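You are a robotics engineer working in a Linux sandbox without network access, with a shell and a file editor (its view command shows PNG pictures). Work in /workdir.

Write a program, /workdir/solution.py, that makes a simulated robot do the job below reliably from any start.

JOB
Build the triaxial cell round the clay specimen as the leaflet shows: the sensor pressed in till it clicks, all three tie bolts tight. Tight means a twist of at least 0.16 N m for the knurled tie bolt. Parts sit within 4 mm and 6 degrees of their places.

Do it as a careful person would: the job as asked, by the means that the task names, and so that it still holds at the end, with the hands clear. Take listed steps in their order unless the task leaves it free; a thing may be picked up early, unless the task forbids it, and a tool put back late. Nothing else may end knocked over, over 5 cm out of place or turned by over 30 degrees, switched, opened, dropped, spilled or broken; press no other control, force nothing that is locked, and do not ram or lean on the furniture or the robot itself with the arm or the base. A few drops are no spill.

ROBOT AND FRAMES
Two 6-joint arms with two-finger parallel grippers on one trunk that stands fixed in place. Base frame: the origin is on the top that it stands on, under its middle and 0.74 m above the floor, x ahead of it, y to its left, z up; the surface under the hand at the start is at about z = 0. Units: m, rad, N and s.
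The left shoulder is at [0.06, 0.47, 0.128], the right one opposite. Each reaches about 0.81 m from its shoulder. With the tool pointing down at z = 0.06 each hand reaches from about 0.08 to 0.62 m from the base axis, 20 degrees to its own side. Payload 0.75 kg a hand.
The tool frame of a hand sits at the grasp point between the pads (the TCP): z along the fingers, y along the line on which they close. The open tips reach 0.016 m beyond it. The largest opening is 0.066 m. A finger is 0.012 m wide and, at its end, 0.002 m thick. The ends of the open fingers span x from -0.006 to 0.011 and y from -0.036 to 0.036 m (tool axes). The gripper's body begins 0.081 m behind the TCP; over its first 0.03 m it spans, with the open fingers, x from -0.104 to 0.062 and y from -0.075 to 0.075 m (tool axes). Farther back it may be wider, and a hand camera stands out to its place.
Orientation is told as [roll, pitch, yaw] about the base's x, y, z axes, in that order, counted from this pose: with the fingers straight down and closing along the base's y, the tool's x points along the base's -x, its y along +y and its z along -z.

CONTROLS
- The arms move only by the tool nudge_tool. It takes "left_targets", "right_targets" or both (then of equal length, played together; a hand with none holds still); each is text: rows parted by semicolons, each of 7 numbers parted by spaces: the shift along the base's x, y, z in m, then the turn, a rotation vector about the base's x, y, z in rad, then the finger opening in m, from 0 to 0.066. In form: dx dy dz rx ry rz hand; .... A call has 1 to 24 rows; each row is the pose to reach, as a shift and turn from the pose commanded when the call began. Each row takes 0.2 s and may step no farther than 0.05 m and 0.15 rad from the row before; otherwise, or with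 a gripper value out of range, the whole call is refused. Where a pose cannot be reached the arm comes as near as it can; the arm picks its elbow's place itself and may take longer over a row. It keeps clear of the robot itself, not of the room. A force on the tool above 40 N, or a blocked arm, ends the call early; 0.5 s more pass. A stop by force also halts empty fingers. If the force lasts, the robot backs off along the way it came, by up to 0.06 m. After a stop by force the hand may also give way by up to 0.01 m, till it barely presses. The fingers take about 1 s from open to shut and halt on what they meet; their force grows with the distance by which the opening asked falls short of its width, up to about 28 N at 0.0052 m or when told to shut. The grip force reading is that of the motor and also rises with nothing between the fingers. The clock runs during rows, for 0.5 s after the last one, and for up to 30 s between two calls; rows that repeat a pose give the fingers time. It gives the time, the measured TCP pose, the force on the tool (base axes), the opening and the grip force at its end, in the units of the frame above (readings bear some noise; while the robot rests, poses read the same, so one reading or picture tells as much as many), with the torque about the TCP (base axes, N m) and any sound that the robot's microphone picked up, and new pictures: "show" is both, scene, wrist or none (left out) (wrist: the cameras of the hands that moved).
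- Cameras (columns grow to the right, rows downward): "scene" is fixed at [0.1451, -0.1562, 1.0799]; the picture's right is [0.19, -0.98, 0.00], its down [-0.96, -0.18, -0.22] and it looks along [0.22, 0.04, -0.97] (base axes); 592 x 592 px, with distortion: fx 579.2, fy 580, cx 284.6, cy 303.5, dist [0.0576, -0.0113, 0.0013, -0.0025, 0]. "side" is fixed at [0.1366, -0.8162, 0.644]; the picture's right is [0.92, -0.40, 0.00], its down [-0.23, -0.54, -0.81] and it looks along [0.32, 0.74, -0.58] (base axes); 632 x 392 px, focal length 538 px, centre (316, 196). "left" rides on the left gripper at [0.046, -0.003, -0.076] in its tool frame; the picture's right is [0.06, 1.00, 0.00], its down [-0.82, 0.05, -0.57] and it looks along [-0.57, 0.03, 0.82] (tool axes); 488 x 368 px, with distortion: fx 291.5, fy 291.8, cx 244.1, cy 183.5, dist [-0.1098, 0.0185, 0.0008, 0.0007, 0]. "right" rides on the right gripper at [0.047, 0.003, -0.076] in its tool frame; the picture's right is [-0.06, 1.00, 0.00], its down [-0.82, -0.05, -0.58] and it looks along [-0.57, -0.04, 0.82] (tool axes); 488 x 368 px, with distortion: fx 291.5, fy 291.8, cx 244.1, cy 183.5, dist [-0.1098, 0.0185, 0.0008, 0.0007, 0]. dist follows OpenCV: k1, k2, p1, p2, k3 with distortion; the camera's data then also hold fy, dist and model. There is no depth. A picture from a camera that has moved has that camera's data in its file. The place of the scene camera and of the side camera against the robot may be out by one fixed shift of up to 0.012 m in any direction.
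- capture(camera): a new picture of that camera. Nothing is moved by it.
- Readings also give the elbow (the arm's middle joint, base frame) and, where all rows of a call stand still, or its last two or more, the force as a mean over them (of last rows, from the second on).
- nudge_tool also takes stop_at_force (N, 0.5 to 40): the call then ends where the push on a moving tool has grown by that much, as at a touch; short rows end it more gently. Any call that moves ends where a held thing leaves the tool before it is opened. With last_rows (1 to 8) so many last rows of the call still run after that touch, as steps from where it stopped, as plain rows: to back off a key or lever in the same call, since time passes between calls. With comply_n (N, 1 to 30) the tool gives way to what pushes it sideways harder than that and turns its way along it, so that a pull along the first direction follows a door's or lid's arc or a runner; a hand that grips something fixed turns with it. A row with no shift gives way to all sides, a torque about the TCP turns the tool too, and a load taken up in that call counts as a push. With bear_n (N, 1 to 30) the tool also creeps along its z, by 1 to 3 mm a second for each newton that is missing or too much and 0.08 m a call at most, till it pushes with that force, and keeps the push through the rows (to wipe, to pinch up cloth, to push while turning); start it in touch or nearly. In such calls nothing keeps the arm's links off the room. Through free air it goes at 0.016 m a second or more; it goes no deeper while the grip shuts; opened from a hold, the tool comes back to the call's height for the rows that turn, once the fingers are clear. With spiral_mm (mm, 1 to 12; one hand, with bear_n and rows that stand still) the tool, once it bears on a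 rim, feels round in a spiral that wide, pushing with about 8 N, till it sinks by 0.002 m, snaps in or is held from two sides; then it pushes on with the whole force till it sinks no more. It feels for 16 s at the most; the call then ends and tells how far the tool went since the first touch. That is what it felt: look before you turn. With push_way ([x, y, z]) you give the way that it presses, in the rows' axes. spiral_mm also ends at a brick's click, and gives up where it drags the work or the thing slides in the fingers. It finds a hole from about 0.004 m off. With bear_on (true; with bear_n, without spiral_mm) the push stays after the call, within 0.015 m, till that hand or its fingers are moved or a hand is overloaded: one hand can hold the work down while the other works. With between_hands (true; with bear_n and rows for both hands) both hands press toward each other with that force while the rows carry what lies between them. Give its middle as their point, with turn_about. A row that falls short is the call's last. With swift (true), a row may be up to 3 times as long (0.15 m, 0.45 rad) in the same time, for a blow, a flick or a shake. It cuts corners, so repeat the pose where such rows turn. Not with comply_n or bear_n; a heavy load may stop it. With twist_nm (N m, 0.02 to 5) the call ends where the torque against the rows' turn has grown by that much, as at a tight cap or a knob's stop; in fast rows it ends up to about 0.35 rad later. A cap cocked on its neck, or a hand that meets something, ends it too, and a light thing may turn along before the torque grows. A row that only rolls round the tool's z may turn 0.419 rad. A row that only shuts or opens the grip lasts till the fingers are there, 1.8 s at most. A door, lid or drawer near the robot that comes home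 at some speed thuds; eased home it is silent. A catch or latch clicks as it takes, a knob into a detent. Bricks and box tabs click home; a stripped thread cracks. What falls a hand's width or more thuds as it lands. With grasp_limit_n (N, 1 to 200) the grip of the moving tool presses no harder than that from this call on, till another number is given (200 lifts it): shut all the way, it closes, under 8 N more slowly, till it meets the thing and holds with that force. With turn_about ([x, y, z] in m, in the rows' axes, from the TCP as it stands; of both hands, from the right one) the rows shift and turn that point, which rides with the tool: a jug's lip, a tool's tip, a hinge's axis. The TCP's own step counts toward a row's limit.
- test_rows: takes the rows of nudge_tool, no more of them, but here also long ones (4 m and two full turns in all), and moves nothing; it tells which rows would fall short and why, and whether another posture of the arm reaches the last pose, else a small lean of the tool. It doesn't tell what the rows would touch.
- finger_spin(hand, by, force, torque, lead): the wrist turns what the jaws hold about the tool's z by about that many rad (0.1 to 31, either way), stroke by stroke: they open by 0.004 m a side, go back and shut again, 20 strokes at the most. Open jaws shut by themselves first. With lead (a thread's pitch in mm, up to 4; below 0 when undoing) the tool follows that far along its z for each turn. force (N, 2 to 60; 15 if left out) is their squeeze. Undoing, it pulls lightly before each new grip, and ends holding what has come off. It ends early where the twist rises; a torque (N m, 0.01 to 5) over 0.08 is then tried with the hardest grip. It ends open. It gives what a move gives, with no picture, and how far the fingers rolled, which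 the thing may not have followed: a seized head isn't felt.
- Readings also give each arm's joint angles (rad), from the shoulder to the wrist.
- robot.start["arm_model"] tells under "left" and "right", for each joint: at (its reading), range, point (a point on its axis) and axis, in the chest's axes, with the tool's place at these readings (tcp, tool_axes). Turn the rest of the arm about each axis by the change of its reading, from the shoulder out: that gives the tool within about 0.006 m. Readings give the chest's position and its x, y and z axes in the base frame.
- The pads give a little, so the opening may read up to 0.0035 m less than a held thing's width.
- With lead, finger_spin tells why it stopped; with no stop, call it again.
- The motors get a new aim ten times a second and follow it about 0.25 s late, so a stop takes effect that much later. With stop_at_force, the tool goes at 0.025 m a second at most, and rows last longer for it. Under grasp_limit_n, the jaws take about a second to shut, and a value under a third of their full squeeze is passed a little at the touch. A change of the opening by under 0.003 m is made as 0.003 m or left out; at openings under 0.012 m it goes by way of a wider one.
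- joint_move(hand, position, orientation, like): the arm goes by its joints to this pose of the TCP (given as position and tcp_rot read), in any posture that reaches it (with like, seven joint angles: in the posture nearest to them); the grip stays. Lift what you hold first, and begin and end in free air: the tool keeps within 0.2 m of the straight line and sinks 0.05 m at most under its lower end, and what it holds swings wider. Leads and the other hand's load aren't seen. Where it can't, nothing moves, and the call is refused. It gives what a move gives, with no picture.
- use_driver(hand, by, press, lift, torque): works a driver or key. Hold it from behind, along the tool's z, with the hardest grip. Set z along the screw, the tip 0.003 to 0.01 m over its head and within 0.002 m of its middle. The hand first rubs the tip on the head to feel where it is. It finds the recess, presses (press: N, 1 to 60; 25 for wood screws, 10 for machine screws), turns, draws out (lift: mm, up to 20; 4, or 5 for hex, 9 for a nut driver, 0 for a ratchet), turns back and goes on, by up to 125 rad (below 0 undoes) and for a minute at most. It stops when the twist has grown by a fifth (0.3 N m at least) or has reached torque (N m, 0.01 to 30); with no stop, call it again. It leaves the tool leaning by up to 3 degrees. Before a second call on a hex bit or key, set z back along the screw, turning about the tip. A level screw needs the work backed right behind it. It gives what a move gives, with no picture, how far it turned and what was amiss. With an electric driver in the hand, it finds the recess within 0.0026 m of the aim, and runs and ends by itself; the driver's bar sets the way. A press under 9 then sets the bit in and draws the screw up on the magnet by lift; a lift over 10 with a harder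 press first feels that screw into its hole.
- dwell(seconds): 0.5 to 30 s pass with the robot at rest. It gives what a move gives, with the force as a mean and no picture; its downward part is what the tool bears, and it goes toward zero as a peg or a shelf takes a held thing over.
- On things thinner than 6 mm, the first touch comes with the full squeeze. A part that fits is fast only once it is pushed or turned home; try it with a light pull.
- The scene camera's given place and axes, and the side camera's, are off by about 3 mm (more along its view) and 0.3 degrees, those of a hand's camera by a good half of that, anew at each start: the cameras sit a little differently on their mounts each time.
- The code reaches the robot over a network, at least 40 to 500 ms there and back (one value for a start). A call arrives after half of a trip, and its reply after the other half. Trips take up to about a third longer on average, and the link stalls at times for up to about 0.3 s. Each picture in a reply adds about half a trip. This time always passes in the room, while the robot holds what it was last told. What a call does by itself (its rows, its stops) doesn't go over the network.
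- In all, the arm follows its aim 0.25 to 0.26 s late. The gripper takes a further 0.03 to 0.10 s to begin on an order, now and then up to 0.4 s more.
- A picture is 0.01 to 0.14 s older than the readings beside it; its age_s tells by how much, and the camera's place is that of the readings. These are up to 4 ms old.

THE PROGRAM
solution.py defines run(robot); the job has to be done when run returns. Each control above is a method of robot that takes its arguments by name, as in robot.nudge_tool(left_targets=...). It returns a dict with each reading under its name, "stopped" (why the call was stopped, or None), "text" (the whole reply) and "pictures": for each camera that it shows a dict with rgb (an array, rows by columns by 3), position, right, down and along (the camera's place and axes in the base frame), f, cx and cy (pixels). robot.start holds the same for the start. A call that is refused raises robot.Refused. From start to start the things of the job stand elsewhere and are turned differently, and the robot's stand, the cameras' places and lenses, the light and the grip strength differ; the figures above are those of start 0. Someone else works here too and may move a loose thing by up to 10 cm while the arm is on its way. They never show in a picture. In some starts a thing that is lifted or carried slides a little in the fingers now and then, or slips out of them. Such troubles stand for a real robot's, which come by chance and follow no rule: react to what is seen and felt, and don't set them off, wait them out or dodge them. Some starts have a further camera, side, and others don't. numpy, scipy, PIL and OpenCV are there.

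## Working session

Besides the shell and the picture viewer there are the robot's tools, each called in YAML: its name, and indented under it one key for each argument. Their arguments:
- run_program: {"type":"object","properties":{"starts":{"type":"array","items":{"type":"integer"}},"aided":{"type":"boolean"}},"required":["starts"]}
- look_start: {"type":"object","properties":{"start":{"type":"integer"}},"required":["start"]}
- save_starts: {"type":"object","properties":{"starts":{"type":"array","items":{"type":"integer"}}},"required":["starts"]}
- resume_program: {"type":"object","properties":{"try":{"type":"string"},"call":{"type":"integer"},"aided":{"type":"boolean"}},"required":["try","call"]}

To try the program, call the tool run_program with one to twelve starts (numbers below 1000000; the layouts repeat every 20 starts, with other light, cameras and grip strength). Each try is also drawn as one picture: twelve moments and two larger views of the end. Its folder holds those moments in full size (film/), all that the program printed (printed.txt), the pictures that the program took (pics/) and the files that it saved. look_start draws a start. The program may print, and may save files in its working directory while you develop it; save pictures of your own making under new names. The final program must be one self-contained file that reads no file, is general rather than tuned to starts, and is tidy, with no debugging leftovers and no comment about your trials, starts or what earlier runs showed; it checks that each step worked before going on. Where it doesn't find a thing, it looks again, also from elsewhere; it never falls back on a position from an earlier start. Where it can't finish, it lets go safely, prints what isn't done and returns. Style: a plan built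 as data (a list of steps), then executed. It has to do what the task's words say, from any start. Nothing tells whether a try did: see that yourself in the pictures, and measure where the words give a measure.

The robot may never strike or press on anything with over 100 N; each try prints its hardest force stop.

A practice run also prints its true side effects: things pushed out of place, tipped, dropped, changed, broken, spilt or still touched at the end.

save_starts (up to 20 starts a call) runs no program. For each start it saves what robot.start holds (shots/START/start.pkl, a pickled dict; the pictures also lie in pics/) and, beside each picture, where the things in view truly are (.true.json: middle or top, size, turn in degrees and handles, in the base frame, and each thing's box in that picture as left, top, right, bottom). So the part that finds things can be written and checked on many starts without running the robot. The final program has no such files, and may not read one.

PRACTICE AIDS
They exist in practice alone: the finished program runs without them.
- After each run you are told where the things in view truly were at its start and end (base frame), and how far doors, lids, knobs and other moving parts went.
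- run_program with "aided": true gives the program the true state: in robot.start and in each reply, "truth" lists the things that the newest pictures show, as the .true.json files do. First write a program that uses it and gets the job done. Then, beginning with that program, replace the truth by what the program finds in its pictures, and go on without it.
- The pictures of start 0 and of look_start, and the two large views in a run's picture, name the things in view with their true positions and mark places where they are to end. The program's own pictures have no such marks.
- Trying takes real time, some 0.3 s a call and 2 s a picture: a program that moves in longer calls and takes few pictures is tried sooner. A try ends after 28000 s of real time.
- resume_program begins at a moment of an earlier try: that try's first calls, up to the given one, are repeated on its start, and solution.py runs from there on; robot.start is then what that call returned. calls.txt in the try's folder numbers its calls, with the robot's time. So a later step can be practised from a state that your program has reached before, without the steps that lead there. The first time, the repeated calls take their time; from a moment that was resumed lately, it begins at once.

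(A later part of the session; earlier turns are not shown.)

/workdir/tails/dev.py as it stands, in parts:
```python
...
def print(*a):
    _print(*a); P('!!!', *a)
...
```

run_program:
  starts: [312,315,304,311,313,300,301,302,303,305,310,314]

```text
start 312: the program ran to its end; ended at 1946 s after 919 calls; force stops 0; side effects: none; picture: runs/026_start312/film.png
truly, at the start (base frame, m): triaxial cell base middle [0.312, -0.081, 0.021], turned -88.0 degrees; porous stone middle [0.233, 0.087, 0.004], turned 79.0 degrees; clay specimen middle [0.497, -0.101, 0.035], turned 126.0 degrees; porous stone middle [0.219, 0.254, 0.004], turned -115.0 degrees; loading cap middle [0.128, -0.013, 0.008], turned 69.0 degrees; clear tube middle [0.416, 0.109, 0.066], turned -69.0 degrees; head plate middle [0.49, 0.245, 0.018], turned 120.0 degrees; loading ram middle [0.337, -0.459, 0.046], turned -45.0 degrees; pressure sensor middle [0.506, -0.219, 0.012], turned 59.0 degrees; knurled tie bolt middle [0.431, -0.289, 0.095], turned -97.0 degrees; knurled tie bolt middle [0.422, -0.369, 0.095], turned -97.0 degrees; knurled tie bolt middle [0.412, -0.449, 0.095], turned -97.0 degrees; bolt rack middle [0.381, -0.364, 0.024], turned -97.0 degrees; leaflet middle [0.686, -0.099, 0.133], turned -90.0 degrees
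truly, at the end (base frame, m): triaxial cell base middle [0.312, -0.081, 0.021], turned -88.0 degrees; porous stone middle [0.338, -0.08, 0.046], turned 61.0 degrees; clay specimen middle [0.339, -0.081, 0.085], turned 138.0 degrees; porous stone middle [0.339, -0.08, 0.124], turned -173.0 degrees; loading cap middle [0.339, -0.081, 0.136], turned 1.0 degrees; clear tube middle [0.338, -0.081, 0.09], turned -108.0 degrees; head plate middle [0.338, -0.081, 0.168], turned 32.0 degrees; loading ram middle [0.338, -0.08, 0.181], turned -3.0 degrees; pressure sensor middle [0.228, -0.084, 0.054], turned 99.0 degrees; knurled tie bolt middle [0.384, -0.079, 0.111], turned -109.0 degrees; knurled tie bolt middle [0.314, -0.042, 0.111], turned 2.0 degrees; knurled tie bolt middle [0.317, -0.121, 0.111], turned -28.0 degrees; bolt rack middle [0.381, -0.364, 0.024], turned -97.0 degrees
calls 50 96 128 158 196 231 268 300 347 390 438 611 782 880 919

start 315: the program ran to its end; ended at 1702 s after 850 calls; force stops 0; side effects: none; picture: runs/026_start315/film.png
truly, at the start (base frame, m): triaxial cell base middle [0.201, -0.012, 0.021], turned -82.0 degrees; porous stone middle [0.356, -0.074, 0.004], turned -177.0 degrees; clay specimen middle [0.391, 0.254, 0.035], turned -67.0 degrees; porous stone middle [0.335, 0.4, 0.004], turned -77.0 degrees; loading cap middle [0.427, 0.318, 0.008], turned 151.0 degrees; clear tube middle [0.474, -0.128, 0.066], turned 138.0 degrees; head plate middle [0.495, 0.11, 0.018], turned 165.0 degrees; loading ram middle [0.549, -0.123, 0.038], turned 3.0 degrees; pressure sensor middle [0.351, -0.26, 0.012], turned -124.0 degrees; knurled tie bolt middle [0.506, -0.246, 0.095], turned -90.0 degrees;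 knurled tie bolt middle [0.505, -0.326, 0.095], turned -90.0 degrees; knurled tie bolt middle [0.505, -0.406, 0.095], turned -90.0 degrees
truly, at the end (base frame, m): triaxial cell base middle [0.201, -0.012, 0.021], turned -82.0 degrees; porous stone middle [0.228, -0.009, 0.046], turned -139.0 degrees; clay specimen middle [0.228, -0.008, 0.085], turned -120.0 degrees; porous stone middle [0.228, -0.009, 0.124], turned -168.0 degrees; loading cap middle [0.228, -0.008, 0.136], turned 89.0 degrees; clear tube middle [0.227, -0.009, 0.09], turned -174.0 degrees; head plate middle [0.227, -0.009, 0.168], turned 157.0 degrees; loading ram middle [0.228, -0.009, 0.181], turned 41.0 degrees; pressure sensor middle [0.119, -0.023, 0.054], turned -150.0 degrees; knurled tie bolt middle [0.273, -0.003, 0.111], turned -44.0 degrees; knurled tie bolt middle [0.2, 0.028, 0.111], turned 28.0 degrees; knurled tie bolt middle [0.21, -0.051, 0.111], turned -22.0 degrees
calls 49 87 118 149 192 221 261 290 340 388 435 608 704 812 850

start 304: the program ran to its end; ended at 1844 s after 843 calls; force stops 0; side effects: none; picture: runs/026_start304/film.png
truly, at the start (base frame, m): triaxial cell base middle [0.333, -0.1, 0.021], turned -90.0 degrees; porous stone middle [0.485, -0.045, 0.004], turned 171.0 degrees; clay specimen middle [0.487, 0.211, 0.035], turned -140.0 degrees; porous stone middle [0.111, -0.004, 0.004], turned 155.0 degrees; loading cap middle [0.219, 0.071, 0.008], turned 123.0 degrees; clear tube middle [0.294, 0.083, 0.066], turned 171.0 degrees; head plate middle [0.251, 0.27, 0.018], turned -73.0 degrees; loading ram middle [0.489, -0.138, 0.038], turned -169.0 degrees; pressure sensor middle [0.171, -0.155, 0.012], turned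 163.0 degrees; knurled tie bolt middle [0.361, -0.317, 0.095], turned -103.0 degrees; knurled tie bolt middle [0.343, -0.395, 0.095], turned -103.0 degrees; knurled tie bolt middle [0.324, -0.473, 0.095], turned -103.0 degrees; bolt rack middle [0.302, -0.386, 0.024], turned -103.0 degrees; leaflet middle [0.654, -0.075, 0.133], turned -92.0 degrees
truly, at the end (base frame, m): triaxial cell base middle [0.334, -0.1, 0.021], turned -90.0 degrees; porous stone middle [0.361, -0.099, 0.046], turned 161.0 degrees; clay specimen middle [0.361, -0.101, 0.085], turned 171.0 degrees; porous stone middle [0.36, -0.099, 0.124], turned -115.0 degrees; loading cap middle [0.361, -0.1, 0.136], turned -167.0 degrees; clear tube middle [0.36, -0.1, 0.09], turned 151.0 degrees; head plate middle [0.359, -0.1, 0.168], turned 150.0 degrees; loading ram middle [0.359, -0.1, 0.181], turned 131.0 degrees; pressure sensor middle [0.25, -0.1, 0.054], turned 109.0 degrees; knurled tie bolt middle [0.406, -0.1, 0.111], turned -109.0 degrees; knurled tie bolt middle [0.337, -0.06, 0.111], turned -60.0 degrees; knurled tie bolt middle [0.337, -0.14, 0.111], turned -21.0 degrees; bolt rack middle [0.302, -0.386, 0.024], turned -103.0 degrees
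calls 46 80 110 139 171 203 244 281 324 371 416 579 701 807 843

start 311: the program ran to its end; ended at 2092 s after 884 calls; force stops 0; side effects: none; picture: runs/026_start311/film.png
truly, at the start (base frame, m): triaxial cell base middle [0.297, -0.092, 0.021], turned -84.0 degrees; porous stone middle [0.143, 0.042, 0.004], turned 175.0 degrees; clay specimen middle [0.493, 0.058, 0.035], turned 3.0 degrees; porous stone middle [0.34, 0.307, 0.004], turned 124.0 degrees; loading cap middle [0.23, 0.177, 0.008], turned 30.0 degrees; clear tube middle [0.475, 0.133, 0.066], turned 7.0 degrees; head plate middle [0.449, 0.271, 0.018], turned 82.0 degrees; loading ram middle [0.441, -0.143, 0.038], turned 10.0 degrees; pressure sensor middle [0.483, -0.401, 0.012], turned -63.0 degrees; knurled tie bolt middle [0.37, -0.306, 0.095], turned -101.0 degrees; knurled tie bolt middle [0.354, -0.385, 0.095], turned -101.0 degrees; knurled tie bolt middle [0.339, -0.463, 0.095], turned -101.0 degrees; bolt rack middle [0.314, -0.377, 0.024], turned -101.0 degrees; leaflet middle [0.652, -0.194, 0.133], turned -86.0 degrees
truly, at the end (base frame, m): triaxial cell base middle [0.297, -0.092, 0.021], turned -84.0 degrees; porous stone middle [0.324, -0.089, 0.124], turned -179.0 degrees; clay specimen middle [0.324, -0.09, 0.085], turned -31.0 degrees; porous stone middle [0.324, -0.09, 0.046], turned 51.0 degrees; loading cap middle [0.324, -0.088, 0.136], turned -24.0 degrees; clear tube middle [0.324, -0.089, 0.09], turned -47.0 degrees; head plate middle [0.324, -0.089, 0.168], turned 37.0 degrees; loading ram middle [0.324, -0.089, 0.181], turned -23.0 degrees; pressure sensor middle [0.214, -0.101, 0.054], turned 98.0 degrees; knurled tie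 bolt middle [0.369, -0.084, 0.111], turned -104.0 degrees; knurled tie bolt middle [0.296, -0.052, 0.111], turned -54.0 degrees; knurled tie bolt middle [0.305, -0.131, 0.111], turned -14.0 degrees; bolt rack middle [0.314, -0.377, 0.024], turned -101.0 degrees
calls 48 121 154 190 227 263 297 332 379 422 465 626 748 845 884

start 313: the program ran to its end; ended at 2406 s after 957 calls; force stops 0; side effects: none; picture: runs/026_start313/film.png
truly, at the start (base frame, m): triaxial cell base middle [0.28, -0.037, 0.021], turned -94.0 degrees; porous stone middle [0.094, -0.16, 0.004], turned 70.0 degrees; clay specimen middle [0.112, -0.079, 0.035], turned 136.0 degrees; porous stone middle [0.103, 0.023, 0.004], turned 172.0 degrees; loading cap middle [0.174, 0.249, 0.008], turned 132.0 degrees; clear tube middle [0.454, 0.006, 0.066], turned 166.0 degrees; head plate middle [0.023, 0.215, 0.018], turned 119.0 degrees; loading ram middle [0.421, -0.18, 0.038], turned -108.0 degrees; pressure sensor middle [0.162, -0.307, 0.012], turned -24.0 degrees; knurled tie bolt middle [0.374, -0.289, 0.095], turned -91.0 degrees; knurled tie bolt middle [0.372, -0.369, 0.095], turned -91.0 degrees; knurled tie bolt middle [0.37, -0.449, 0.095], turned -91.0 degrees; bolt rack middle [0.331, -0.368, 0.024], turned -91.0 degrees; leaflet middle [0.625, -0.056, 0.133], turned -87.0 degrees
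truly, at the end (base frame, m): triaxial cell base middle [0.28, -0.037, 0.021], turned -94.0 degrees; porous stone middle [0.307, -0.04, 0.124], turned 56.0 degrees; clay specimen middle [0.306, -0.041, 0.085], turned 92.0 degrees; porous stone middle [0.307, -0.039, 0.046], turned 159.0 degrees; loading cap middle [0.307, -0.039, 0.136], turned 164.0 degrees; clear tube middle [0.307, -0.039, 0.09], turned -178.0 degrees; head plate middle [0.307, -0.039, 0.168], turned 146.0 degrees; loading ram middle [0.307, -0.039, 0.181], turned -112.0 degrees; pressure sensor middle [0.197, -0.032, 0.054], turned -13.0 degrees; knurled tie bolt middle [0.352, -0.042, 0.111], turned -54.0 degrees; knurled tie bolt middle [0.286, 0.002, 0.111], turned 7.0 degrees; knurled tie bolt middle [0.281, -0.077, 0.111], turned 97.0 degrees; bolt rack middle [0.331, -0.368, 0.024], turned -91.0 degrees
stack cap: the cap is not where it was
find again cap 235
calls 49 125 169 199 228 269 309 341 385 436 480 651 825 919 957

start 300: the program ran to its end; ended at 2000 s after 1005 calls; force stops 1, the hardest at 40 N; side effects: none; picture: runs/026_start300/film.png
truly, at the start (base frame, m): triaxial cell base middle [0.457, -0.101, 0.021], turned 176.0 degrees; porous stone middle [0.239, -0.092, 0.004], turned 119.0 degrees; clay specimen middle [0.32, 0.24, 0.035], turned -28.0 degrees; porous stone middle [0.295, -0.016, 0.004], turned 157.0 degrees; loading cap middle [0.247, 0.26, 0.008], turned 69.0 degrees; clear tube middle [0.404, 0.082, 0.066], turned -60.0 degrees; head plate middle [0.485, 0.267, 0.018], turned -127.0 degrees; loading ram middle [0.209, -0.146, 0.038], turned -76.0 degrees; pressure sensor middle [0.192, -0.293, 0.012], turned 92.0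 degrees; knurled tie bolt middle [0.494, -0.294, 0.095], turned -96.0 degrees; knurled tie bolt middle [0.486, -0.374, 0.095], turned -96.0 degrees; knurled tie bolt middle [0.477, -0.453, 0.095], turned -96.0 degrees; bolt rack middle [0.444, -0.37, 0.024], turned -96.0 degrees; leaflet middle [0.708, -0.154, 0.133], turned -93.0 degrees
truly, at the end (base frame, m): triaxial cell base middle [0.455, -0.103, 0.021], turned 177.0 degrees; porous stone middle [0.454, -0.128, 0.046], turned -54.0 degrees; clay specimen middle [0.454, -0.128, 0.085], turned -82.0 degrees; porous stone middle [0.455, -0.129, 0.124], turned 134.0 degrees; loading cap middle [0.453, -0.128, 0.136], turned 116.0 degrees; clear tube middle [0.454, -0.129, 0.09], turned -83.0 degrees; head plate middle [0.454, -0.129, 0.168], turned 177.0 degrees; loading ram middle [0.454, -0.129, 0.181], turned -109.0 degrees; pressure sensor middle [0.46, -0.019, 0.054], turned 117.0 degrees; knurled tie bolt middle [0.451, -0.175, 0.111], turned -62.0 degrees; knurled tie bolt middle [0.495, -0.108, 0.111], turned -22.0 degrees; knurled tie bolt middle [0.415, -0.104, 0.111], turned -11.0 degrees; bolt rack middle [0.444, -0.37, 0.024], turned -96.0 degrees
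calls 45 81 112 154 186 221 260 302 343 389 436 568 800 964 1005

start 301: the program ran to its end; ended at 2644 s after 1071 calls; force stops 0; side effects: none; picture: runs/026_start301/film.png
truly, at the start (base frame, m): triaxial cell base middle [0.36, -0.037, 0.021], turned -84.0 degrees; porous stone middle [0.554, 0.004, 0.004], turned 177.0 degrees; clay specimen middle [0.1, 0.067, 0.035], turned 108.0 degrees; porous stone middle [0.491, 0.138, 0.004], turned -120.0 degrees; loading cap middle [0.162, 0.081, 0.008], turned 22.0 degrees; clear tube middle [0.12, 0.163, 0.066], turned -161.0 degrees; head plate middle [0.352, 0.355, 0.018], turned 100.0 degrees; loading ram middle [0.521, -0.058, 0.038], turned 174.0 degrees; pressure sensor middle [0.581, -0.353, 0.012], turned 134.0 degrees; knurled tie bolt middle [0.461, -0.29, 0.095], turned -117.0 degrees; knurled tie bolt middle [0.424, -0.361, 0.095], turned -117.0 degrees; knurled tie bolt middle [0.387, -0.432, 0.095], turned -117.0 degrees; bolt rack middle [0.387, -0.342, 0.024], turned -117.0 degrees
truly, at the end (base frame, m): triaxial cell base middle [0.36, -0.037, 0.021], turned -84.0 degrees; porous stone middle [0.386, -0.035, 0.124], turned 174.0 degrees; clay specimen middle [0.387, -0.034, 0.085], turned 22.0 degrees; porous stone middle [0.387, -0.035, 0.046], turned -133.0 degrees; loading cap middle [0.387, -0.034, 0.136], turned -31.0 degrees; clear tube middle [0.387, -0.034, 0.09], turned 166.0 degrees; head plate middle [0.387, -0.034, 0.168], turned 36.0 degrees; loading ram middle [0.386, -0.035, 0.181], turned 141.0 degrees; pressure sensor middle [0.277, -0.046, 0.054], turned -176.0 degrees; knurled tie bolt middle [0.432, -0.03, 0.111], turned -31.0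 degrees; knurled tie bolt middle [0.359, 0.003, 0.111], turned -69.0 degrees; knurled tie bolt middle [0.368, -0.077, 0.111], turned -34.0 degrees; bolt rack middle [0.387, -0.342, 0.024], turned -117.0 degrees
calls 51 119 147 177 213 247 292 323 374 417 462 666 872 1035 1071

start 302: the program ran to its end; ended at 2700 s after 1103 calls; force stops 0; side effects: none; picture: runs/026_start302/film.png
truly, at the start (base frame, m): triaxial cell base middle [0.414, -0.072, 0.021], turned -78.0 degrees; porous stone middle [0.149, -0.066, 0.004], turned -172.0 degrees; clay specimen middle [0.239, -0.109, 0.035], turned 3.0 degrees; porous stone middle [0.216, -0.043, 0.004], turned -22.0 degrees; loading cap middle [0.195, 0.157, 0.008], turned -55.0 degrees; clear tube middle [0.49, 0.122, 0.066], turned -17.0 degrees; head plate middle [0.526, 0.261, 0.018], turned 19.0 degrees; loading ram middle [0.587, -0.403, 0.038], turned 66.0 degrees; pressure sensor middle [0.18, -0.259, 0.012], turned 114.0 degrees; knurled tie bolt middle [0.444, -0.305, 0.095], turned -89.0 degrees; knurled tie bolt middle [0.446, -0.385, 0.095], turned -89.0 degrees; knurled tie bolt middle [0.448, -0.465, 0.095], turned -89.0 degrees; bolt rack middle [0.404, -0.386, 0.024], turned -89.0 degrees; leaflet middle [0.682, -0.096, 0.133], turned -89.0 degrees
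truly, at the end (base frame, m): triaxial cell base middle [0.414, -0.071, 0.021], turned -78.0 degrees; porous stone middle [0.44, -0.066, 0.124], turned 160.0 degrees; clay specimen middle [0.442, -0.065, 0.085], turned -14.0 degrees; porous stone middle [0.441, -0.065, 0.046], turned 60.0 degrees; loading cap middle [0.441, -0.066, 0.136], turned -93.0 degrees; clear tube middle [0.44, -0.066, 0.09], turned -65.0 degrees; head plate middle [0.44, -0.066, 0.168], turned -78.0 degrees; loading ram middle [0.44, -0.066, 0.181], turned 87.0 degrees; pressure sensor middle [0.332, -0.088, 0.054], turned 158.0 degrees; knurled tie bolt middle [0.485, -0.057, 0.111], turned -29.0 degrees; knurled tie bolt middle [0.409, -0.032, 0.111], turned 13.0 degrees; knurled tie bolt middle [0.425, -0.11, 0.111], turned -25.0 degrees; bolt rack middle [0.404, -0.386, 0.024], turned -89.0 degrees
fit head: the head has left the hand
find again head 288
calls 50 87 131 173 212 243 275 330 374 422 474 713 898 1062 1103

start 303: the program ran to its end; ended at 2306 s after 989 calls; force stops 0; side effects: none; picture: runs/026_start303/film.png
truly, at the start (base frame, m): triaxial cell base middle [0.361, -0.094, 0.021], turned -96.0 degrees; porous stone middle [0.125, 0.011, 0.004], turned 102.0 degrees; clay specimen middle [0.469, 0.079, 0.035], turned -65.0 degrees; porous stone middle [0.178, 0.347, 0.004], turned 44.0 degrees; loading cap middle [0.359, 0.069, 0.008], turned -138.0 degrees; clear tube middle [0.53, 0.184, 0.066], turned -60.0 degrees; head plate middle [0.297, 0.236, 0.018], turned -96.0 degrees; loading ram middle [0.276, -0.418, 0.038], turned -173.0 degrees; pressure sensor middle [0.51, -0.481, 0.012], turned 110.0 degrees; knurled tie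 bolt middle [0.455, -0.257, 0.095], turned -91.0 degrees; knurled tie bolt middle [0.453, -0.337, 0.095], turned -91.0 degrees; knurled tie bolt middle [0.452, -0.417, 0.095], turned -91.0 degrees; bolt rack middle [0.412, -0.336, 0.024], turned -91.0 degrees; leaflet middle [0.61, -0.223, 0.133], turned -93.0 degrees
truly, at the end (base frame, m): triaxial cell base middle [0.361, -0.094, 0.021], turned -96.0 degrees; porous stone middle [0.388, -0.096, 0.124], turned 76.0 degrees; clay specimen middle [0.387, -0.095, 0.085], turned -111.0 degrees; porous stone middle [0.388, -0.097, 0.046], turned 137.0 degrees; loading cap middle [0.388, -0.096, 0.136], turned 177.0 degrees; clear tube middle [0.387, -0.097, 0.09], turned -56.0 degrees; head plate middle [0.388, -0.097, 0.168], turned 144.0 degrees; loading ram middle [0.388, -0.097, 0.181], turned -160.0 degrees; pressure sensor middle [0.278, -0.085, 0.054], turned 84.0 degrees; knurled tie bolt middle [0.433, -0.101, 0.111], turned 15.0 degrees; knurled tie bolt middle [0.369, -0.055, 0.111], turned -5.0 degrees; knurled tie bolt middle [0.36, -0.134, 0.111], turned -34.0 degrees; bolt rack middle [0.412, -0.336, 0.024], turned -91.0 degrees
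start bolt 1: the bolt 1 has left the hand
find again bolt 1 353
calls 50 120 157 187 225 260 302 339 411 461 504 683 848 952 989

start 305: the program ran to its end; ended at 2412 s after 1047 calls; force stops 0; side effects: none; picture: runs/026_start305/film.png
truly, at the start (base frame, m): triaxial cell base middle [0.329, -0.051, 0.021], turned -92.0 degrees; porous stone middle [0.264, 0.099, 0.004], turned 43.0 degrees; clay specimen middle [0.4, 0.122, 0.035], turned 162.0 degrees; porous stone middle [0.185, 0.142, 0.004], turned 33.0 degrees; loading cap middle [0.121, 0.342, 0.008], turned -17.0 degrees; clear tube middle [0.514, 0.104, 0.066], turned 173.0 degrees; head plate middle [0.353, 0.328, 0.018], turned 45.0 degrees; loading ram middle [0.431, -0.256, 0.038], turned -49.0 degrees; pressure sensor middle [0.271, -0.294, 0.02], turned 123.0 degrees; knurled tie bolt middle [0.33, -0.223, 0.095], turned -82.0 degrees; knurled tie bolt middle [0.341, -0.302, 0.095], turned -82.0 degrees; knurled tie bolt middle [0.353, -0.381, 0.095], turned -82.0 degrees; bolt rack middle [0.3, -0.308, 0.024], turned -82.0 degrees
truly, at the end (base frame, m): triaxial cell base middle [0.329, -0.051, 0.021], turned -92.0 degrees; porous stone middle [0.356, -0.053, 0.124], turned 0.0 degrees; clay specimen middle [0.354, -0.052, 0.085], turned 150.0 degrees; porous stone middle [0.354, -0.051, 0.046], turned 12.0 degrees; loading cap middle [0.355, -0.053, 0.136], turned -179.0 degrees; clear tube middle [0.356, -0.051, 0.09], turned 156.0 degrees; head plate middle [0.355, -0.051, 0.168], turned 28.0 degrees; loading ram middle [0.355, -0.052, 0.181], turned -30.0 degrees; pressure sensor middle [0.245, -0.048, 0.054], turned -15.0 degrees; knurled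 tie bolt middle [0.401, -0.053, 0.111], turned -62.0 degrees; knurled tie bolt middle [0.333, -0.011, 0.111], turned 22.0 degrees; knurled tie bolt middle [0.331, -0.091, 0.111], turned -46.0 degrees; bolt rack middle [0.3, -0.308, 0.024], turned -82.0 degrees
calls 46 118 149 178 222 270 303 351 407 477 527 725 912 1010 1047

start 310: the program ran to its end; ended at 1911 s after 894 calls; force stops 0; side effects: none; picture: runs/026_start310/film.png
truly, at the start (base frame, m): triaxial cell base middle [0.333, -0.1, 0.021], turned -90.0 degrees; porous stone middle [0.509, -0.094, 0.004], turned 102.0 degrees; clay specimen middle [0.155, 0.249, 0.035], turned 32.0 degrees; porous stone middle [0.351, 0.128, 0.004], turned -98.0 degrees; loading cap middle [0.061, 0.098, 0.008], turned -162.0 degrees; clear tube middle [0.264, 0.076, 0.066], turned -86.0 degrees; head plate middle [0.516, 0.269, 0.018], turned 170.0 degrees; loading ram middle [0.197, -0.136, 0.038], turned 172.0 degrees; pressure sensor middle [0.311, -0.288, 0.012], turned 171.0 degrees; knurled tie bolt middle [0.483, -0.296, 0.095], turned -98.0 degrees; knurled tie bolt middle [0.471, -0.376, 0.095], turned -98.0 degrees; knurled tie bolt middle [0.46, -0.455, 0.095], turned -98.0 degrees; bolt rack middle [0.43, -0.37, 0.024], turned -98.0 degrees; leaflet middle [0.654, -0.168, 0.133], turned -91.0 degrees
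truly, at the end (base frame, m): triaxial cell base middle [0.333, -0.1, 0.021], turned -90.0 degrees; porous stone middle [0.361, -0.1, 0.124], turned 122.0 degrees; clay specimen middle [0.361, -0.099, 0.085], turned 83.0 degrees; porous stone middle [0.36, -0.1, 0.046], turned -68.0 degrees; loading cap middle [0.36, -0.1, 0.136], turned 78.0 degrees; clear tube middle [0.359, -0.1, 0.09], turned -96.0 degrees; head plate middle [0.359, -0.1, 0.168], turned 150.0 degrees; loading ram middle [0.359, -0.1, 0.181], turned 162.0 degrees; pressure sensor middle [0.25, -0.1, 0.054], turned -168.0 degrees; knurled tie bolt middle [0.406, -0.1, 0.111], turned -111.0 degrees; knurled tie bolt middle [0.337, -0.06, 0.111], turned -1.0 degrees; knurled tie bolt middle [0.337, -0.14, 0.111], turned -31.0 degrees; bolt rack middle [0.43, -0.37, 0.024], turned -98.0 degrees
start bolt 2: the base is not where it was
calls 46 82 120 154 183 218 256 299 346 408 452 620 749 855 894

start 314: the program ran to its end; ended at 2153 s after 860 calls; force stops 0; side effects: none; picture: runs/026_start314/film.png
truly, at the start (base frame, m): triaxial cell base middle [0.219, -0.005, 0.021], turned 84.0 degrees; porous stone middle [0.46, -0.075, 0.004], turned -58.0 degrees; clay specimen middle [0.478, 0.123, 0.035], turned 118.0 degrees; porous stone middle [0.382, -0.056, 0.004], turned -150.0 degrees; loading cap middle [0.22, 0.288, 0.008], turned -7.0 degrees; clear tube middle [0.36, 0.229, 0.066], turned -95.0 degrees; head plate middle [0.473, 0.254, 0.018], turned -7.0 degrees; loading ram middle [0.275, -0.4, 0.038], turned 179.0 degrees; pressure sensor middle [0.214, -0.278, 0.012], turned 19.0 degrees; knurled tie bolt middle [0.377, -0.176, 0.095], turned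 -86.0 degrees; knurled tie bolt middle [0.383, -0.256, 0.095], turned -86.0 degrees; knurled tie bolt middle [0.388, -0.336, 0.095], turned -86.0 degrees; bolt rack middle [0.341, -0.259, 0.024], turned -86.0 degrees; leaflet middle [0.615, -0.05, 0.133], turned -90.0 degrees
truly, at the end (base frame, m): triaxial cell base middle [0.215, -0.005, 0.021], turned 78.0 degrees; porous stone middle [0.188, 0.001, 0.046], turned 38.0 degrees; clay specimen middle [0.187, -0.001, 0.085], turned 64.0 degrees; porous stone middle [0.188, 0.0, 0.124], turned -127.0 degrees; loading cap middle [0.189, 0.001, 0.136], turned -19.0 degrees; clear tube middle [0.188, 0.0, 0.09], turned -136.0 degrees; head plate middle [0.188, 0.0, 0.168], turned -42.0 degrees; loading ram middle [0.189, 0.0, 0.181], turned -122.0 degrees; pressure sensor middle [0.296, -0.022, 0.054], turned 163.0 degrees; knurled tie bolt middle [0.144, 0.009, 0.111], turned -14.0 degrees; knurled tie bolt middle [0.203, -0.044, 0.111], turned 34.0 degrees; knurled tie bolt middle [0.219, 0.034, 0.111], turned -30.0 degrees
stack stone 1: the stone 1 is not where it was
find again stone 1 90
stack clay: the left arm was stopped on its way: stopped in row 9 (left hand): the held thing left the tool; the commanded pose is now the measured one
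find again clay 145
start bolt 2: the bolt 2 has left the hand
find again bolt 2 373
calls 48 82 129 180 209 242 279 311 360 425 475 584 703 820 860
```

```bash
cd /workdir; grep -n -i "force\|stopped\|out of reach" runs/026_*/dev.txt | cut -c1-220 | head -20; cat t7.py | head -30
```

```text
runs/026_start300/dev.txt:321:  284 move l 2 rows t=496 miss [  0.3   0.7 -12.4] stopped in row 5 (left hand): the force on the tool passed its limit at 40 N (the readings are from after the stop); the commanded pose is 
runs/026_start302/dev.txt:329:  286 move l 5 rows t=589 miss [0.5 0.8 0.9] tz 0.17 stopped in row 8 (left hand): the held thing left the tool; the commanded pose is now the measured one
runs/026_start303/dev.txt:406:  351 move r 5 rows t=686 miss [-0.9 -0.5 -1.8] tz 0.02 stopped in row 6 (right hand): the held thing left the tool; the commanded pose is now the measured one
runs/026_start314/dev.txt:148:  143 move l 15 rows t=392 miss [124.3  43.4  11.4] stopped in row 9 (left hand): the held thing left the tool; the commanded pose is now the measured one
runs/026_start314/dev.txt:149:!!! stack clay: the left arm was stopped on its way: stopped in row 9 (left hand): the held thing left the tool; the commanded pose is now the measured one
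runs/026_start314/dev.txt:433:  371 move r 6 rows t=825 miss [  0.4   0.1 -10.6] tz 0.00 stopped in row 6 (right hand): the held thing left the tool; the commanded pose is now the measured one
runs/026_start314/dev.txt:663:  569 move r 16 rows t=1340 miss [17.4 -6.1  4.3] tz 0.03 stopped in row 17 (right hand): the held thing left the tool; the commanded pose is now the measured one
runs/026_start314/dev.txt:945:  814 move l 20 rows t=2048 miss [-18.9  -5.1   4.5] tz 0.02 stopped in row 20 (left hand): the held thing left the tool; the commanded pose is now the measured one
from dv import *
import sys,re
run=sys.argv[1];txt=open(f'runs/{run}/dev.txt').read()
for blk in re.split(r'(?=STEP )',txt):
    if 'tighten' not in blk[:30]: continue
    print(blk.split('\n')[0]); tk=re.findall(r'TAKE.*',blk);print(tk[:1])
    cum=0;out=[]
    for s in re.split(r'(?=  \d+ grip [lr] 0 )',blk)[1:int(sys.argv[2])]:
        c=re.findall(r'circle (-?[\d.]+)',s);tz=re.search(r'tz (-?[\d.]+)(.*)',s);o=re.search(r'offset.*\[\s*(\S+)\s+(\S+)\s+(\S+)\s*\]',s)
        if len(c)<2 or not o: out.append('?');continue
        cum+=float(c[1]);out.append('%.0f:%s/%s%s'%(cum,o[3].rstrip(']'),tz[1],'T' if 'torque' in tz[2] else 'F' if 'force' in tz[2] else ''))
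    print(' '.join(out))
```

View /workdir/runs/026_start314/film.png

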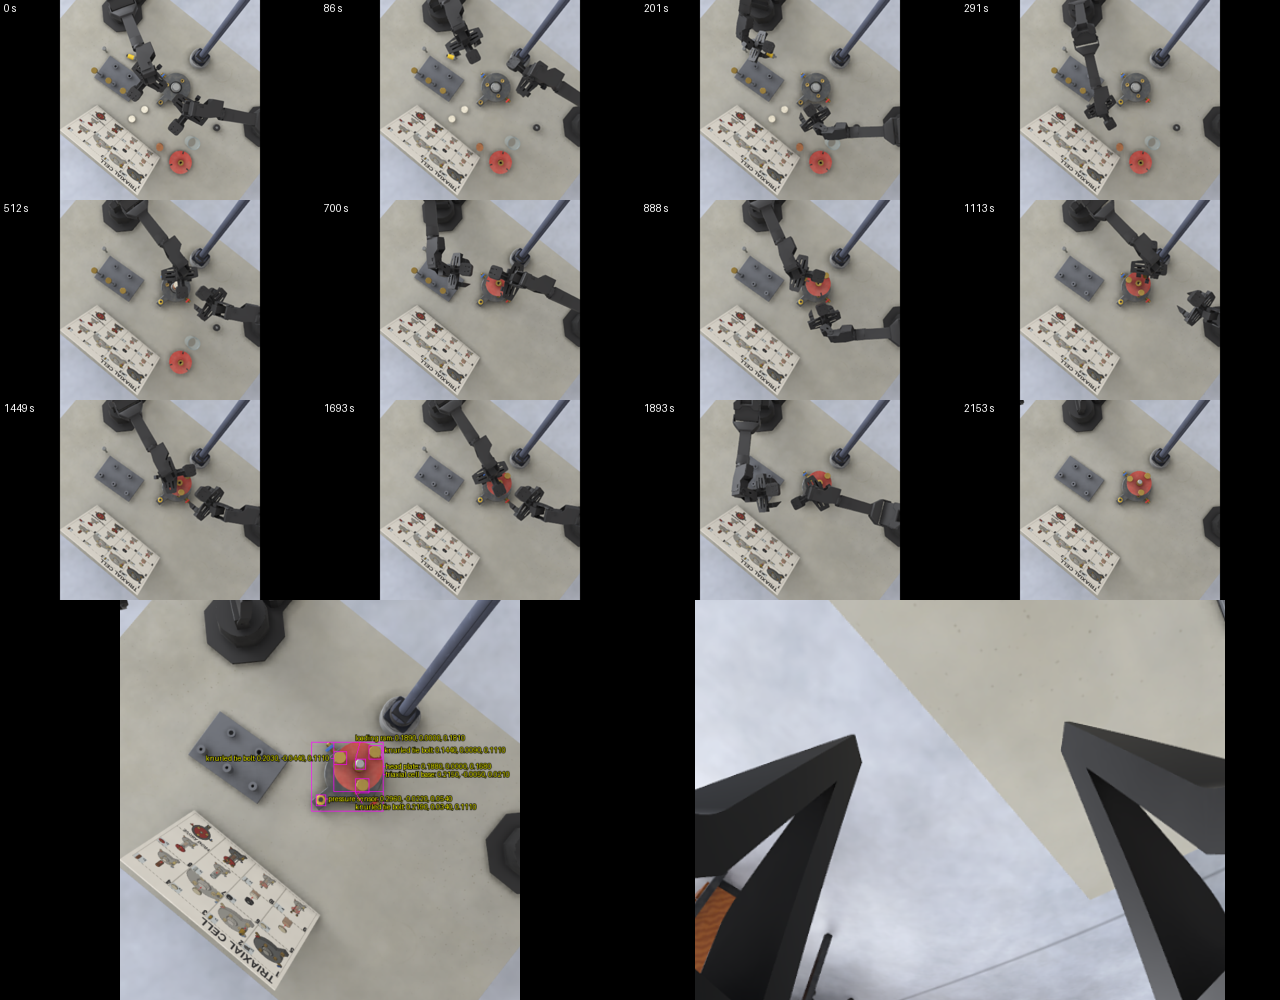

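```bash
cd /workdir && sed -n 305,345p runs/026_start300/dev.txt | cut -c1-170; echo; python3 t7.py 026_start314 40; python3 t7.py 026_start300 60; grep -n -B14 -A6 "base is not" runs/026_start310/dev.txt | cut -c1-150
```

```text
  270 move l 3 rows t=474 miss [ 0.9  1.1 -0.1] tz -0.06 
  271 look left ok: hd  
  272 move l 1 rows t=476 miss [ 0.4 -0.7  0. ] tz -0.07 
  273 grip l 0 -> 27.5 33.7 
  274 move l 5 rows t=480 miss [-0.8  2.  -6.5] tz -0.08 
  275 look left ok: hd  
     offset head [  28.3  396.3 -106. ] lean 0.6 
     in hand vs plan [ 0.3  0.7 -0.   3.9 -2.9  0.3]
  276 move r 12 rows t=484 miss [ 0.8 -0.7  1.2] 
  278 move l 33 rows t=493 miss [ 1.4 -0.2 -9. ] 
  279 look left ok: hd  
  280 look right ok: be hd te b1  
     offset head [ 1.4  0.1 24.7] lean 0.9 
  281 look left ok: hd  
  282 look right ok: be hd te b1  
     offset head [ 1.4  0.  24.7] lean 0.9 
  284 move l 2 rows t=496 miss [  0.3   0.7 -12.4] stopped in row 5 (left hand): the force on the tool passed its limit at 40 N (the readings are from after the stop); th
  285 look left ok: hd  
  286 look right ok: be hd te b1  
     offset head [0.1 1.3 0.2] lean 1.1 
  287 move l 2 rows t=498 miss [  0.3  -0.1 -11.8] 
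  288 move l 2 rows t=500 miss [-0.   1.4 -7.9] 
  289 move l 2 rows t=502 miss [ 0.6  0.5 -2.9] 
  290 look left ok: hd  
  291 look right ok: be hd te b1  
     offset head [ 0.7  0.4 10.1] lean 0.2 
  292 move l 1 rows t=504 miss [0.6 0.4 1.8] 
  293 look left ok: hd  
  294 look right ok: be hd te b1  
     offset head [ 0.8  0.3 14.8] lean 0.3 
     LOWER
  295 move l 4 rows t=506 miss [ 0.3 -0.2  1.9] tz 0.01 
  296 look left ok: hd  
  297 look right ok: be hd te b1  
     offset head [ 0.5 -0.2  0.3] lean 0.3 
  298 grip l 42 -> 41.6 0.1 
  299 move l 8 rows t=511 miss [-1.3  0.3 16.5] 
  300 look left ok: hd b1 b2 b3  
  301 look right ok: be hd te b1  
     offset head [ 0.4 -0.6  0.3] lean 0.0 
STEP 7 start bolt 1 call 302 cpu 63 mem 244

STEP 10 tighten bolt 1 call 475 cpu 112 mem 329
['TAKE bolt 1 right cost 1.7 o41 [135.4  -7.5]']
5:5.9/0.06 11:5./-0.03 16:4.1/0.02 21:3.2/0.06 26:2.3/0.04 32:1.5/0.04 34:1.1/0.00 35:1./0.29 37:0.8/0.20 38:0.8/0.23 39:0.7/0.03 40:0.7/0.29
STEP 11 tighten bolt 2 call 584 cpu 119 mem 329
['TAKE bolt 2 right cost 1.6 o41 [68.5  7.6]']
4:6.3/0.11 8:5.8/0.01 12:5.2/0.05 16:4.6/-0.05 20:4./0.07 25:2.5/-0.01 29:1.8/0.06 33:1.6/0.01 34:1.5/0.06 35:1.4/0.25 37:1.4/0.29 38:1.4/0.24 39:1.4/0.18 41:1.4/0.31
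STEP 12 tighten bolt 3 call 703 cpu 127 mem 329
['TAKE bolt 3 left cost 1.4 o41 [146.7 -14.9]']
6:6.3/0.10 11:5.4/0.03 17:4.6/0.06 22:3.8/-0.01 28:3./-0.04 33:2.1/0.06 35:1.8/0.14 36:1.6/0.00 37:1.6/0.24 38:1.4/0.04 40:1.5/0.30 41:1.4/0.02
STEP 10 tighten bolt 1 call 436 cpu 79 mem 244
['TAKE bolt 1 right cost 2.0 o41 [30.1  7.5]']
3:6.6/0.15 6:6./-0.04 9:5.4/-0.04 13:5.1/-0.02 16:4.5/0.06 19:3.9/0.07 22:3.4/0.02 25:2.8/0.02 28:2.2/0.05 31:1.8/0.06 34:1.3/-0.06 35:1.1/0.27 37:1.1/0.18 38:1./0.19 39:1./0.24 40:1./0.20
STEP 11 tighten bolt 2 call 568 cpu 87 mem 244
['TAKE bolt 2 right cost 3.5 o41 [27.7 30. ]']
2:6.4/0.24 3:6.2/0.01 5:5.9/0.13 6:5.7/0.25 8:5.5/0.08 9:5.3/0.13 11:5./-0.09 12:4.8/0.13 14:4.6/0.20 16:4.3/0.12 17:4.1/0.13 19:3.8/-0.16 20:3.6/0.26 22:3.3/0.11 23:3.1/-0.04 25:2.8/0.18 26:2.6/-0.14 28:2.4/-0.02 29:2.1/-0.29 31:1.9/0.16 33:1.6/-0.15 34:1.4/-0.21 35:1.2/0.09 37:1.1/0.09 38:1./0.42 39:1./0.22 40:1./0.25
STEP 12 tighten bolt 3 call 800 cpu 97 mem 244
['TAKE bolt 3 right cost 2.5 o41 [62.  22.5]']
3:6.3/-0.08 5:5.8/-0.08 8:5.3/-0.01 11:4.9/0.20 14:4.4/0.07 16:3.9/0.11 19:3.5/-0.15 22:3.1/-0.02 24:2.6/-0.04 27:2.1/0.10 30:1.7/0.04 32:1.3/0.22 34:1./0.04 35:0.8/0.39 37:0.8/0.31 38:0.8/0.32 39:0.7/0.28 41:0.7/0.32
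421-  362 look right ok: hd b2  
422-  363 look left ok: hd sr te b1 b2  BAD base
423-     offset bolt 2 [-13.3  18.6  21.2] lean 0.7 
424-  364 move r 2 rows t=669 miss [1.  0.7 2.8] 
425-  365 move r 1 rows t=671 miss [ 0.4 -0.9  0.5] 
426-  366 look right ok: hd b2  
427-  367 look left ok: hd sr te b1 b2  BAD base
428-     offset bolt 2 [-11.   19.7  11.5] lean 0.6 
429-  368 move r 1 rows t=673 miss [ 1.4 -0.5 -1.6] 
430-  369 move r 1 rows t=675 miss [ 1.4 -1.2 -1.2] 
431-  370 move r 1 rows t=676 miss [-0.  -0.8  0.9] 
432-  371 look right ok: hd b2  
433-  372 look left ok: hd sr te b1 b2  BAD base
434-     offset bolt 2 [-8.5 13.5 12.1] lean 0.5 
435:!!! start bolt 2: the base is not where it was
436-  373 move r 3 rows t=680 miss [ 0.6  0.8 -1.3] tz 0.00 
437-  374 move r 1 rows t=681 miss [ 0.2 -0.2 -1.1] tz -0.05 
438-  375 move r 2 rows t=683 miss [-0.4  0.8  0.6] tz 0.01 
439-  376 look scene ok: be hd sr rm b2 b3  
440-  377 move l 9 rows t=687 miss [1.1 0.4 2.6] 
441-  378 move r 2 rows t=689 miss [-0.8  1.1  1. ] 
```

```bash
cd /workdir && cat > t17.py <<'E'
import re,glob,sys
for f in sorted(glob.glob('runs/026_*/dev.txt')):
    for blk in re.split(r'(?=STEP )',open(f).read()):
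        if not blk.startswith('STEP '+sys.argv[1]+' '): continue
        m=list(re.finditer(r'grip (\w) 0 ->',blk))[-1];h=m[1];post=blk[m.end():]
        post=post.replace('LOWER','move %s miss [0 0 99]'%h)
        z=[x.split()[-1] for x in re.findall(r'move %s .*?miss \[([^]]*)\]'%h,post)]
        o=[x.split()[-1] for x in re.findall(r'offset [a-z 0-9]*\[([^]]*)\]',post)]
        print(f[13:17],h,' '.join(z).replace('99','|'),'  off',' '.join(o[1::1]))
E
for k in 6 5 2 7; do echo $k; python3 t17.py $k; done
```

```text
6
t300 l -6.5 -9. -12.4 -11.8 -7.9 -2.9 1.8 | 1.9 16.5   off 24.7 24.7 0.2 10.1 14.8 0.3 0.3
t301 l -2.1 -4.7 -5.8 -1.7 -1.8 | 1.6 9.7   off 26.4 26.4 11.3 0.4 0.4
t302 l -6.5 -7.3 -6.4 -2.2 -9.6 -3.1 1.2 -2.3 4.2 0.2 | 2. 8.8   off 26.1 26.3 2.9 10.6 12.8 0.2 0.4
t303 l -3.1 -6.4 -9.2 -2.2 -2.9 1.8 -0.5 0.8 | 1.9 9.1   off 25.9 25.9 10.7 13.8 0.6 0.3
t304 l -3.6 -7.1 -10.2 -2.6 -2.9 2.5 0. | 2.1 11.3   off 26.9 26.8 10.5 13.4 0.7 0.7
t305 l -3.9 -4.9 -9.8 -2.5 -2.7 -5. 2.4 4.7 3.9 2.8 | 2.1 0.7 2.3 7.5   off 28.2 19.2 15.5 15.9 0.5 13.7 0.8 0.6
t310 l -9.5 -7.9 -6.7 -3.7 -2. -3.6 -3.3 -2.4 -1.9 -0.3 -0.3 | 3.8 4.7 14.9   off 26.3 26.1 11. 10.2 12.8 2.1 2.1 0.5
t311 l -5.7 -7.8 -8.3 2.1 -0.6 | 2. 6.8   off 26.7 24.3 12.4 0.8 1.2
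t312 l -8.5 -6.7 -11.2 -3.3 -3.2 1.3 1.2 | 1.9 11.7   off 27.4 18.8 14.4 0.4 0.3
t313 l -1.3 -4.3 -7.5 -1. -0.2 -1.4 | 2. 9.8   off 29.8 21. 11.7 1.1 0.2
t314 l -6.6 -5.5 -4.1 -0.7 | 2.3 7.2   off 28.4 18.4 12.2 0.7 0.5
t315 l -8.8 -9.4 -2.8 -2.2 -1.7 | 1.7 9.9   off 24.2 24.2 11.1 0.3 0.3
5
t300 r -4.1 -3.2 0.7 -1.5 0.3 0.6 0.1 0.7 | 1.7 3.2   off 142.7 135.2 60.7 13.1 0.8 0.8
t301 r -1.1 -1.5 -0.7 -0.5 -0.1 -1.1 1.8 -0.5 -1. 0.1 -1. -0.8 | 2.6 1.4   off 144.9 133.3 59.4 59.8 12.5 12.5 12. 0.8 0.6
t302 l -0.8 -1.8 -3.1 -0.1 -0.7 | 2.4 0.8   off 144.4 132. 58.3 12.3 0.9 0.9
t303 l -0.9 -1.8 -2.4 1.5 1. -5. 3.2 -1.9 1.5 1. | 2.2 3.9   off 143.7 131.7 61.4 57.9 61.2 14.4 0.9 0.6
t304 r -0.4 -2.8 -1.7 -0.3 1.4 -0.4 -0.1 1. 1. | 2.2 1.5   off 143.6 132.1 61.6 59.6 14.1 0.5 0.3
t305 l -1.7 -2.4 -1.7 -0.2 0. | 2.8 0.3   off 143.5 132.1 59.6 13. 0.6 0.6
t310 r -1. 0.5 0.7 -1.2 -0.3 0.2 | 1.8 1.7   off 146.3 134.7 59.8 11.1 13.8 0.2 0.7
t311 l -1.2 -0.3 -4.2 -0.6 -1.5 -0.6 -0. | 2.3 2.8   off 145.6 132.9 60.1 12.9 0.7 0.4
t312 l -3.4 2. -4.8 -1.7 -1.1 0.4 1.8 0.4 -0. | 1.7 0.7   off 148. 132.3 60.5 13.1 0.4 0.3
t313 r -5.4 -4. -0.4 1.8 1.1 1.3 1. -0.4 -0.4 | 2.1 0.9   off 142.6 133.5 61.4 59.8 12.9 0.7 -0.
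t314 l 0. -0.6 -0.8 1.8 -1. 0.9 0.1 -0.9 | 2.4 4.8   off 145.4 133.1 60. 60.6 12.6 0.5 0.4
t315 r -0.9 -4.4 -0.6 -1.7 0.9 -1.6 -0.4 2.7 1.5 | 2.1 3.4   off 141.8 133.3 58.7 59.7 14.7 0.7 0.4
2
t300 l -1.4 -1.9 -0.5 3.6 -3.5 -0.6 | 0.5 -1.8 0.3 -2.2 -0.6 2.8   off 28. 17.5 7.2 0.8 5.5 0.1 -0.
t301 r -1.1 -2.4 -0.7 -0.6 | -0.2 2.9   off 28.1 17. 7.2 0.1 0.
t302 r -0.6 -0.7 -2.2 2.5 -1.3 1.4 -0.3 | 0. -0.5 -0.3 1.3 4.1   off 30.5 16.2 9.3 7.9 0.5 8.1 0.1 0.1
t303 l -3.4 -4.9 -0.9 -6.5 0.6 | -0. 5.6   off 25.6 17.1 8.8 0.5 -0.1
t304 l -4. 0.9 -2.3 0. | -0.7 -1.1   off 31.8 15.4 8.2 -0.1 -0.1
t305 l -4.5 -1.9 -1.9 -1.6 | 0.7 1.3   off 28.4 15.9 6.4 0.9 -0.1
t310 l -0.3 1. -0.8 1.1 -1.1 | -0.2 1.3   off 31.6 19.1 6.8 -0.1 -0.1
t311 r -5.7 -2.7 -1.7 -0.4 -0.7 -0.9 | -0.2 0.7   off 27.9 16. 7.3 7. 0.3 0.1
t312 r -2.7 -2.2 -0.3 -0.1 | 0.6 1.   off 28.5 17.9 7.8 0.6 -0.
t313 r -1.2 -0.1 -0.5 0.4 | 0.6 0.9   off 30.9 17.4 8.5 0.7 0.1
t314 l -0.4 -3.6 -0.9 -0.4 | 1.2 1.5 5.9   off 27.3 16.8 7.8 1.6 1.3 0.1
t315 l -1.3 -0.6 0.1 1.2 | -0.1 -0.   off 30. 18.2 9.3 0.5 0.1
7
t300 r -1.2 -2.1 -0.5 0.6 1.6 -0.7 -0.7 | 2.5 1.7 -6.8 0. 1.2 0.1   off 20.7 10.6 11.6 10.1 10.2 1.3 0.6
t301 r -1.2 -0.9 -1.1 -1.1 -1.9 0.3 -0. -0.8 -0.2 0.1 0.8 | 2.9 1.9 -6.9 0. 2.2 2.7   off 22.2 9.8 11.5 10.9 10.6 11.2 11.8 1.3 0.7
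t302 r -1.8 -1.7 0. -1.1 0.4 1.1 -0. -0.7 | 2.2 1.7 -7. 0.2 2.8 0.   off 20. 12.2 11.7 11.3 10.7 0.8 0.4
t303 r -0.6 -0.8 1.4 -0.3 -1.8 -0.5 0.7 -1.2 0.5 0.5 0.6 | 3.1 2.1 -6.6 0.3 0.1 5.2   off 22.8 12.3 10.6 11.5 11.4 11.5 1.5 -0.1
t304 r -1.6 0.4 -1.4 -0.4 0.1 -0.9 -0.7 | 2.8 1.7 -6.9 -0.1 2.5 4.3   off 23.3 9.4 10.7 10.4 10.2 1.1 0.7
t305 r -1.5 -1.5 -4.7 0.7 -2.5 4.1 0.1 -0. -1.9 -0.2 0.7 1.5 -1.4 0.1 -1.7 | 2.7 2. -7. -0.2 2. 6.   off 21.3 6.4 15.2 8.9 12.4 11.2 9.5 1.1 0.4
t310 r 0. -0.4 -2.2 -2.1 1.5 0.8 1. 0.4 | 3. 1.3 -6.7 0.2 1.1 1.6   off 22.7 8.9 12.4 11.9 11.4 1.7 0.7
t311 r -1.9 -1.5 -1.3 0.1 3.3 0.2 -3.4 0.1 0. | 2.7 1.7 -6.8 0.3 1.9 3.7   off 21.6 9.3 12.2 10.6 10.9 10.7 1.3 0.6
t312 r -3.4 -0.6 -1.8 -1.4 -0. 0.5 -1.3 0.9 -0.4 0.5 -1.4 | 3. 1.7 -6.7 -0.1 1.9 1.1   off 22.6 9.2 11.5 9.6 11.3 9.5 1.6 0.9
t313 r 0.1 0.7 -1.3 -1.6 -0.7 -0.1 -1.9 0.8 | 2.9 1.5 -6.8 0.1 2.7 0.5   off 24.1 9.6 9.4 11. 11.9 1.5 0.3
t314 r -2.1 -1. -2.3 0.1 1.1 0.3 1.5 | 3. 1.7 -6.8 -0.3 2.1 -0.5   off 21.3 8.9 11.1 11. 12.8 1.1 0.3
t315 r -3.5 -2.4 -3.9 2.1 -1.5 -1.6 1.9 -0.1 0. -1.1 -1. | 3. 1.5 -6.7 0.6 3.1 1.4   off 20.9 13.2 13. 11.2 10.2 1.4 0.4
```

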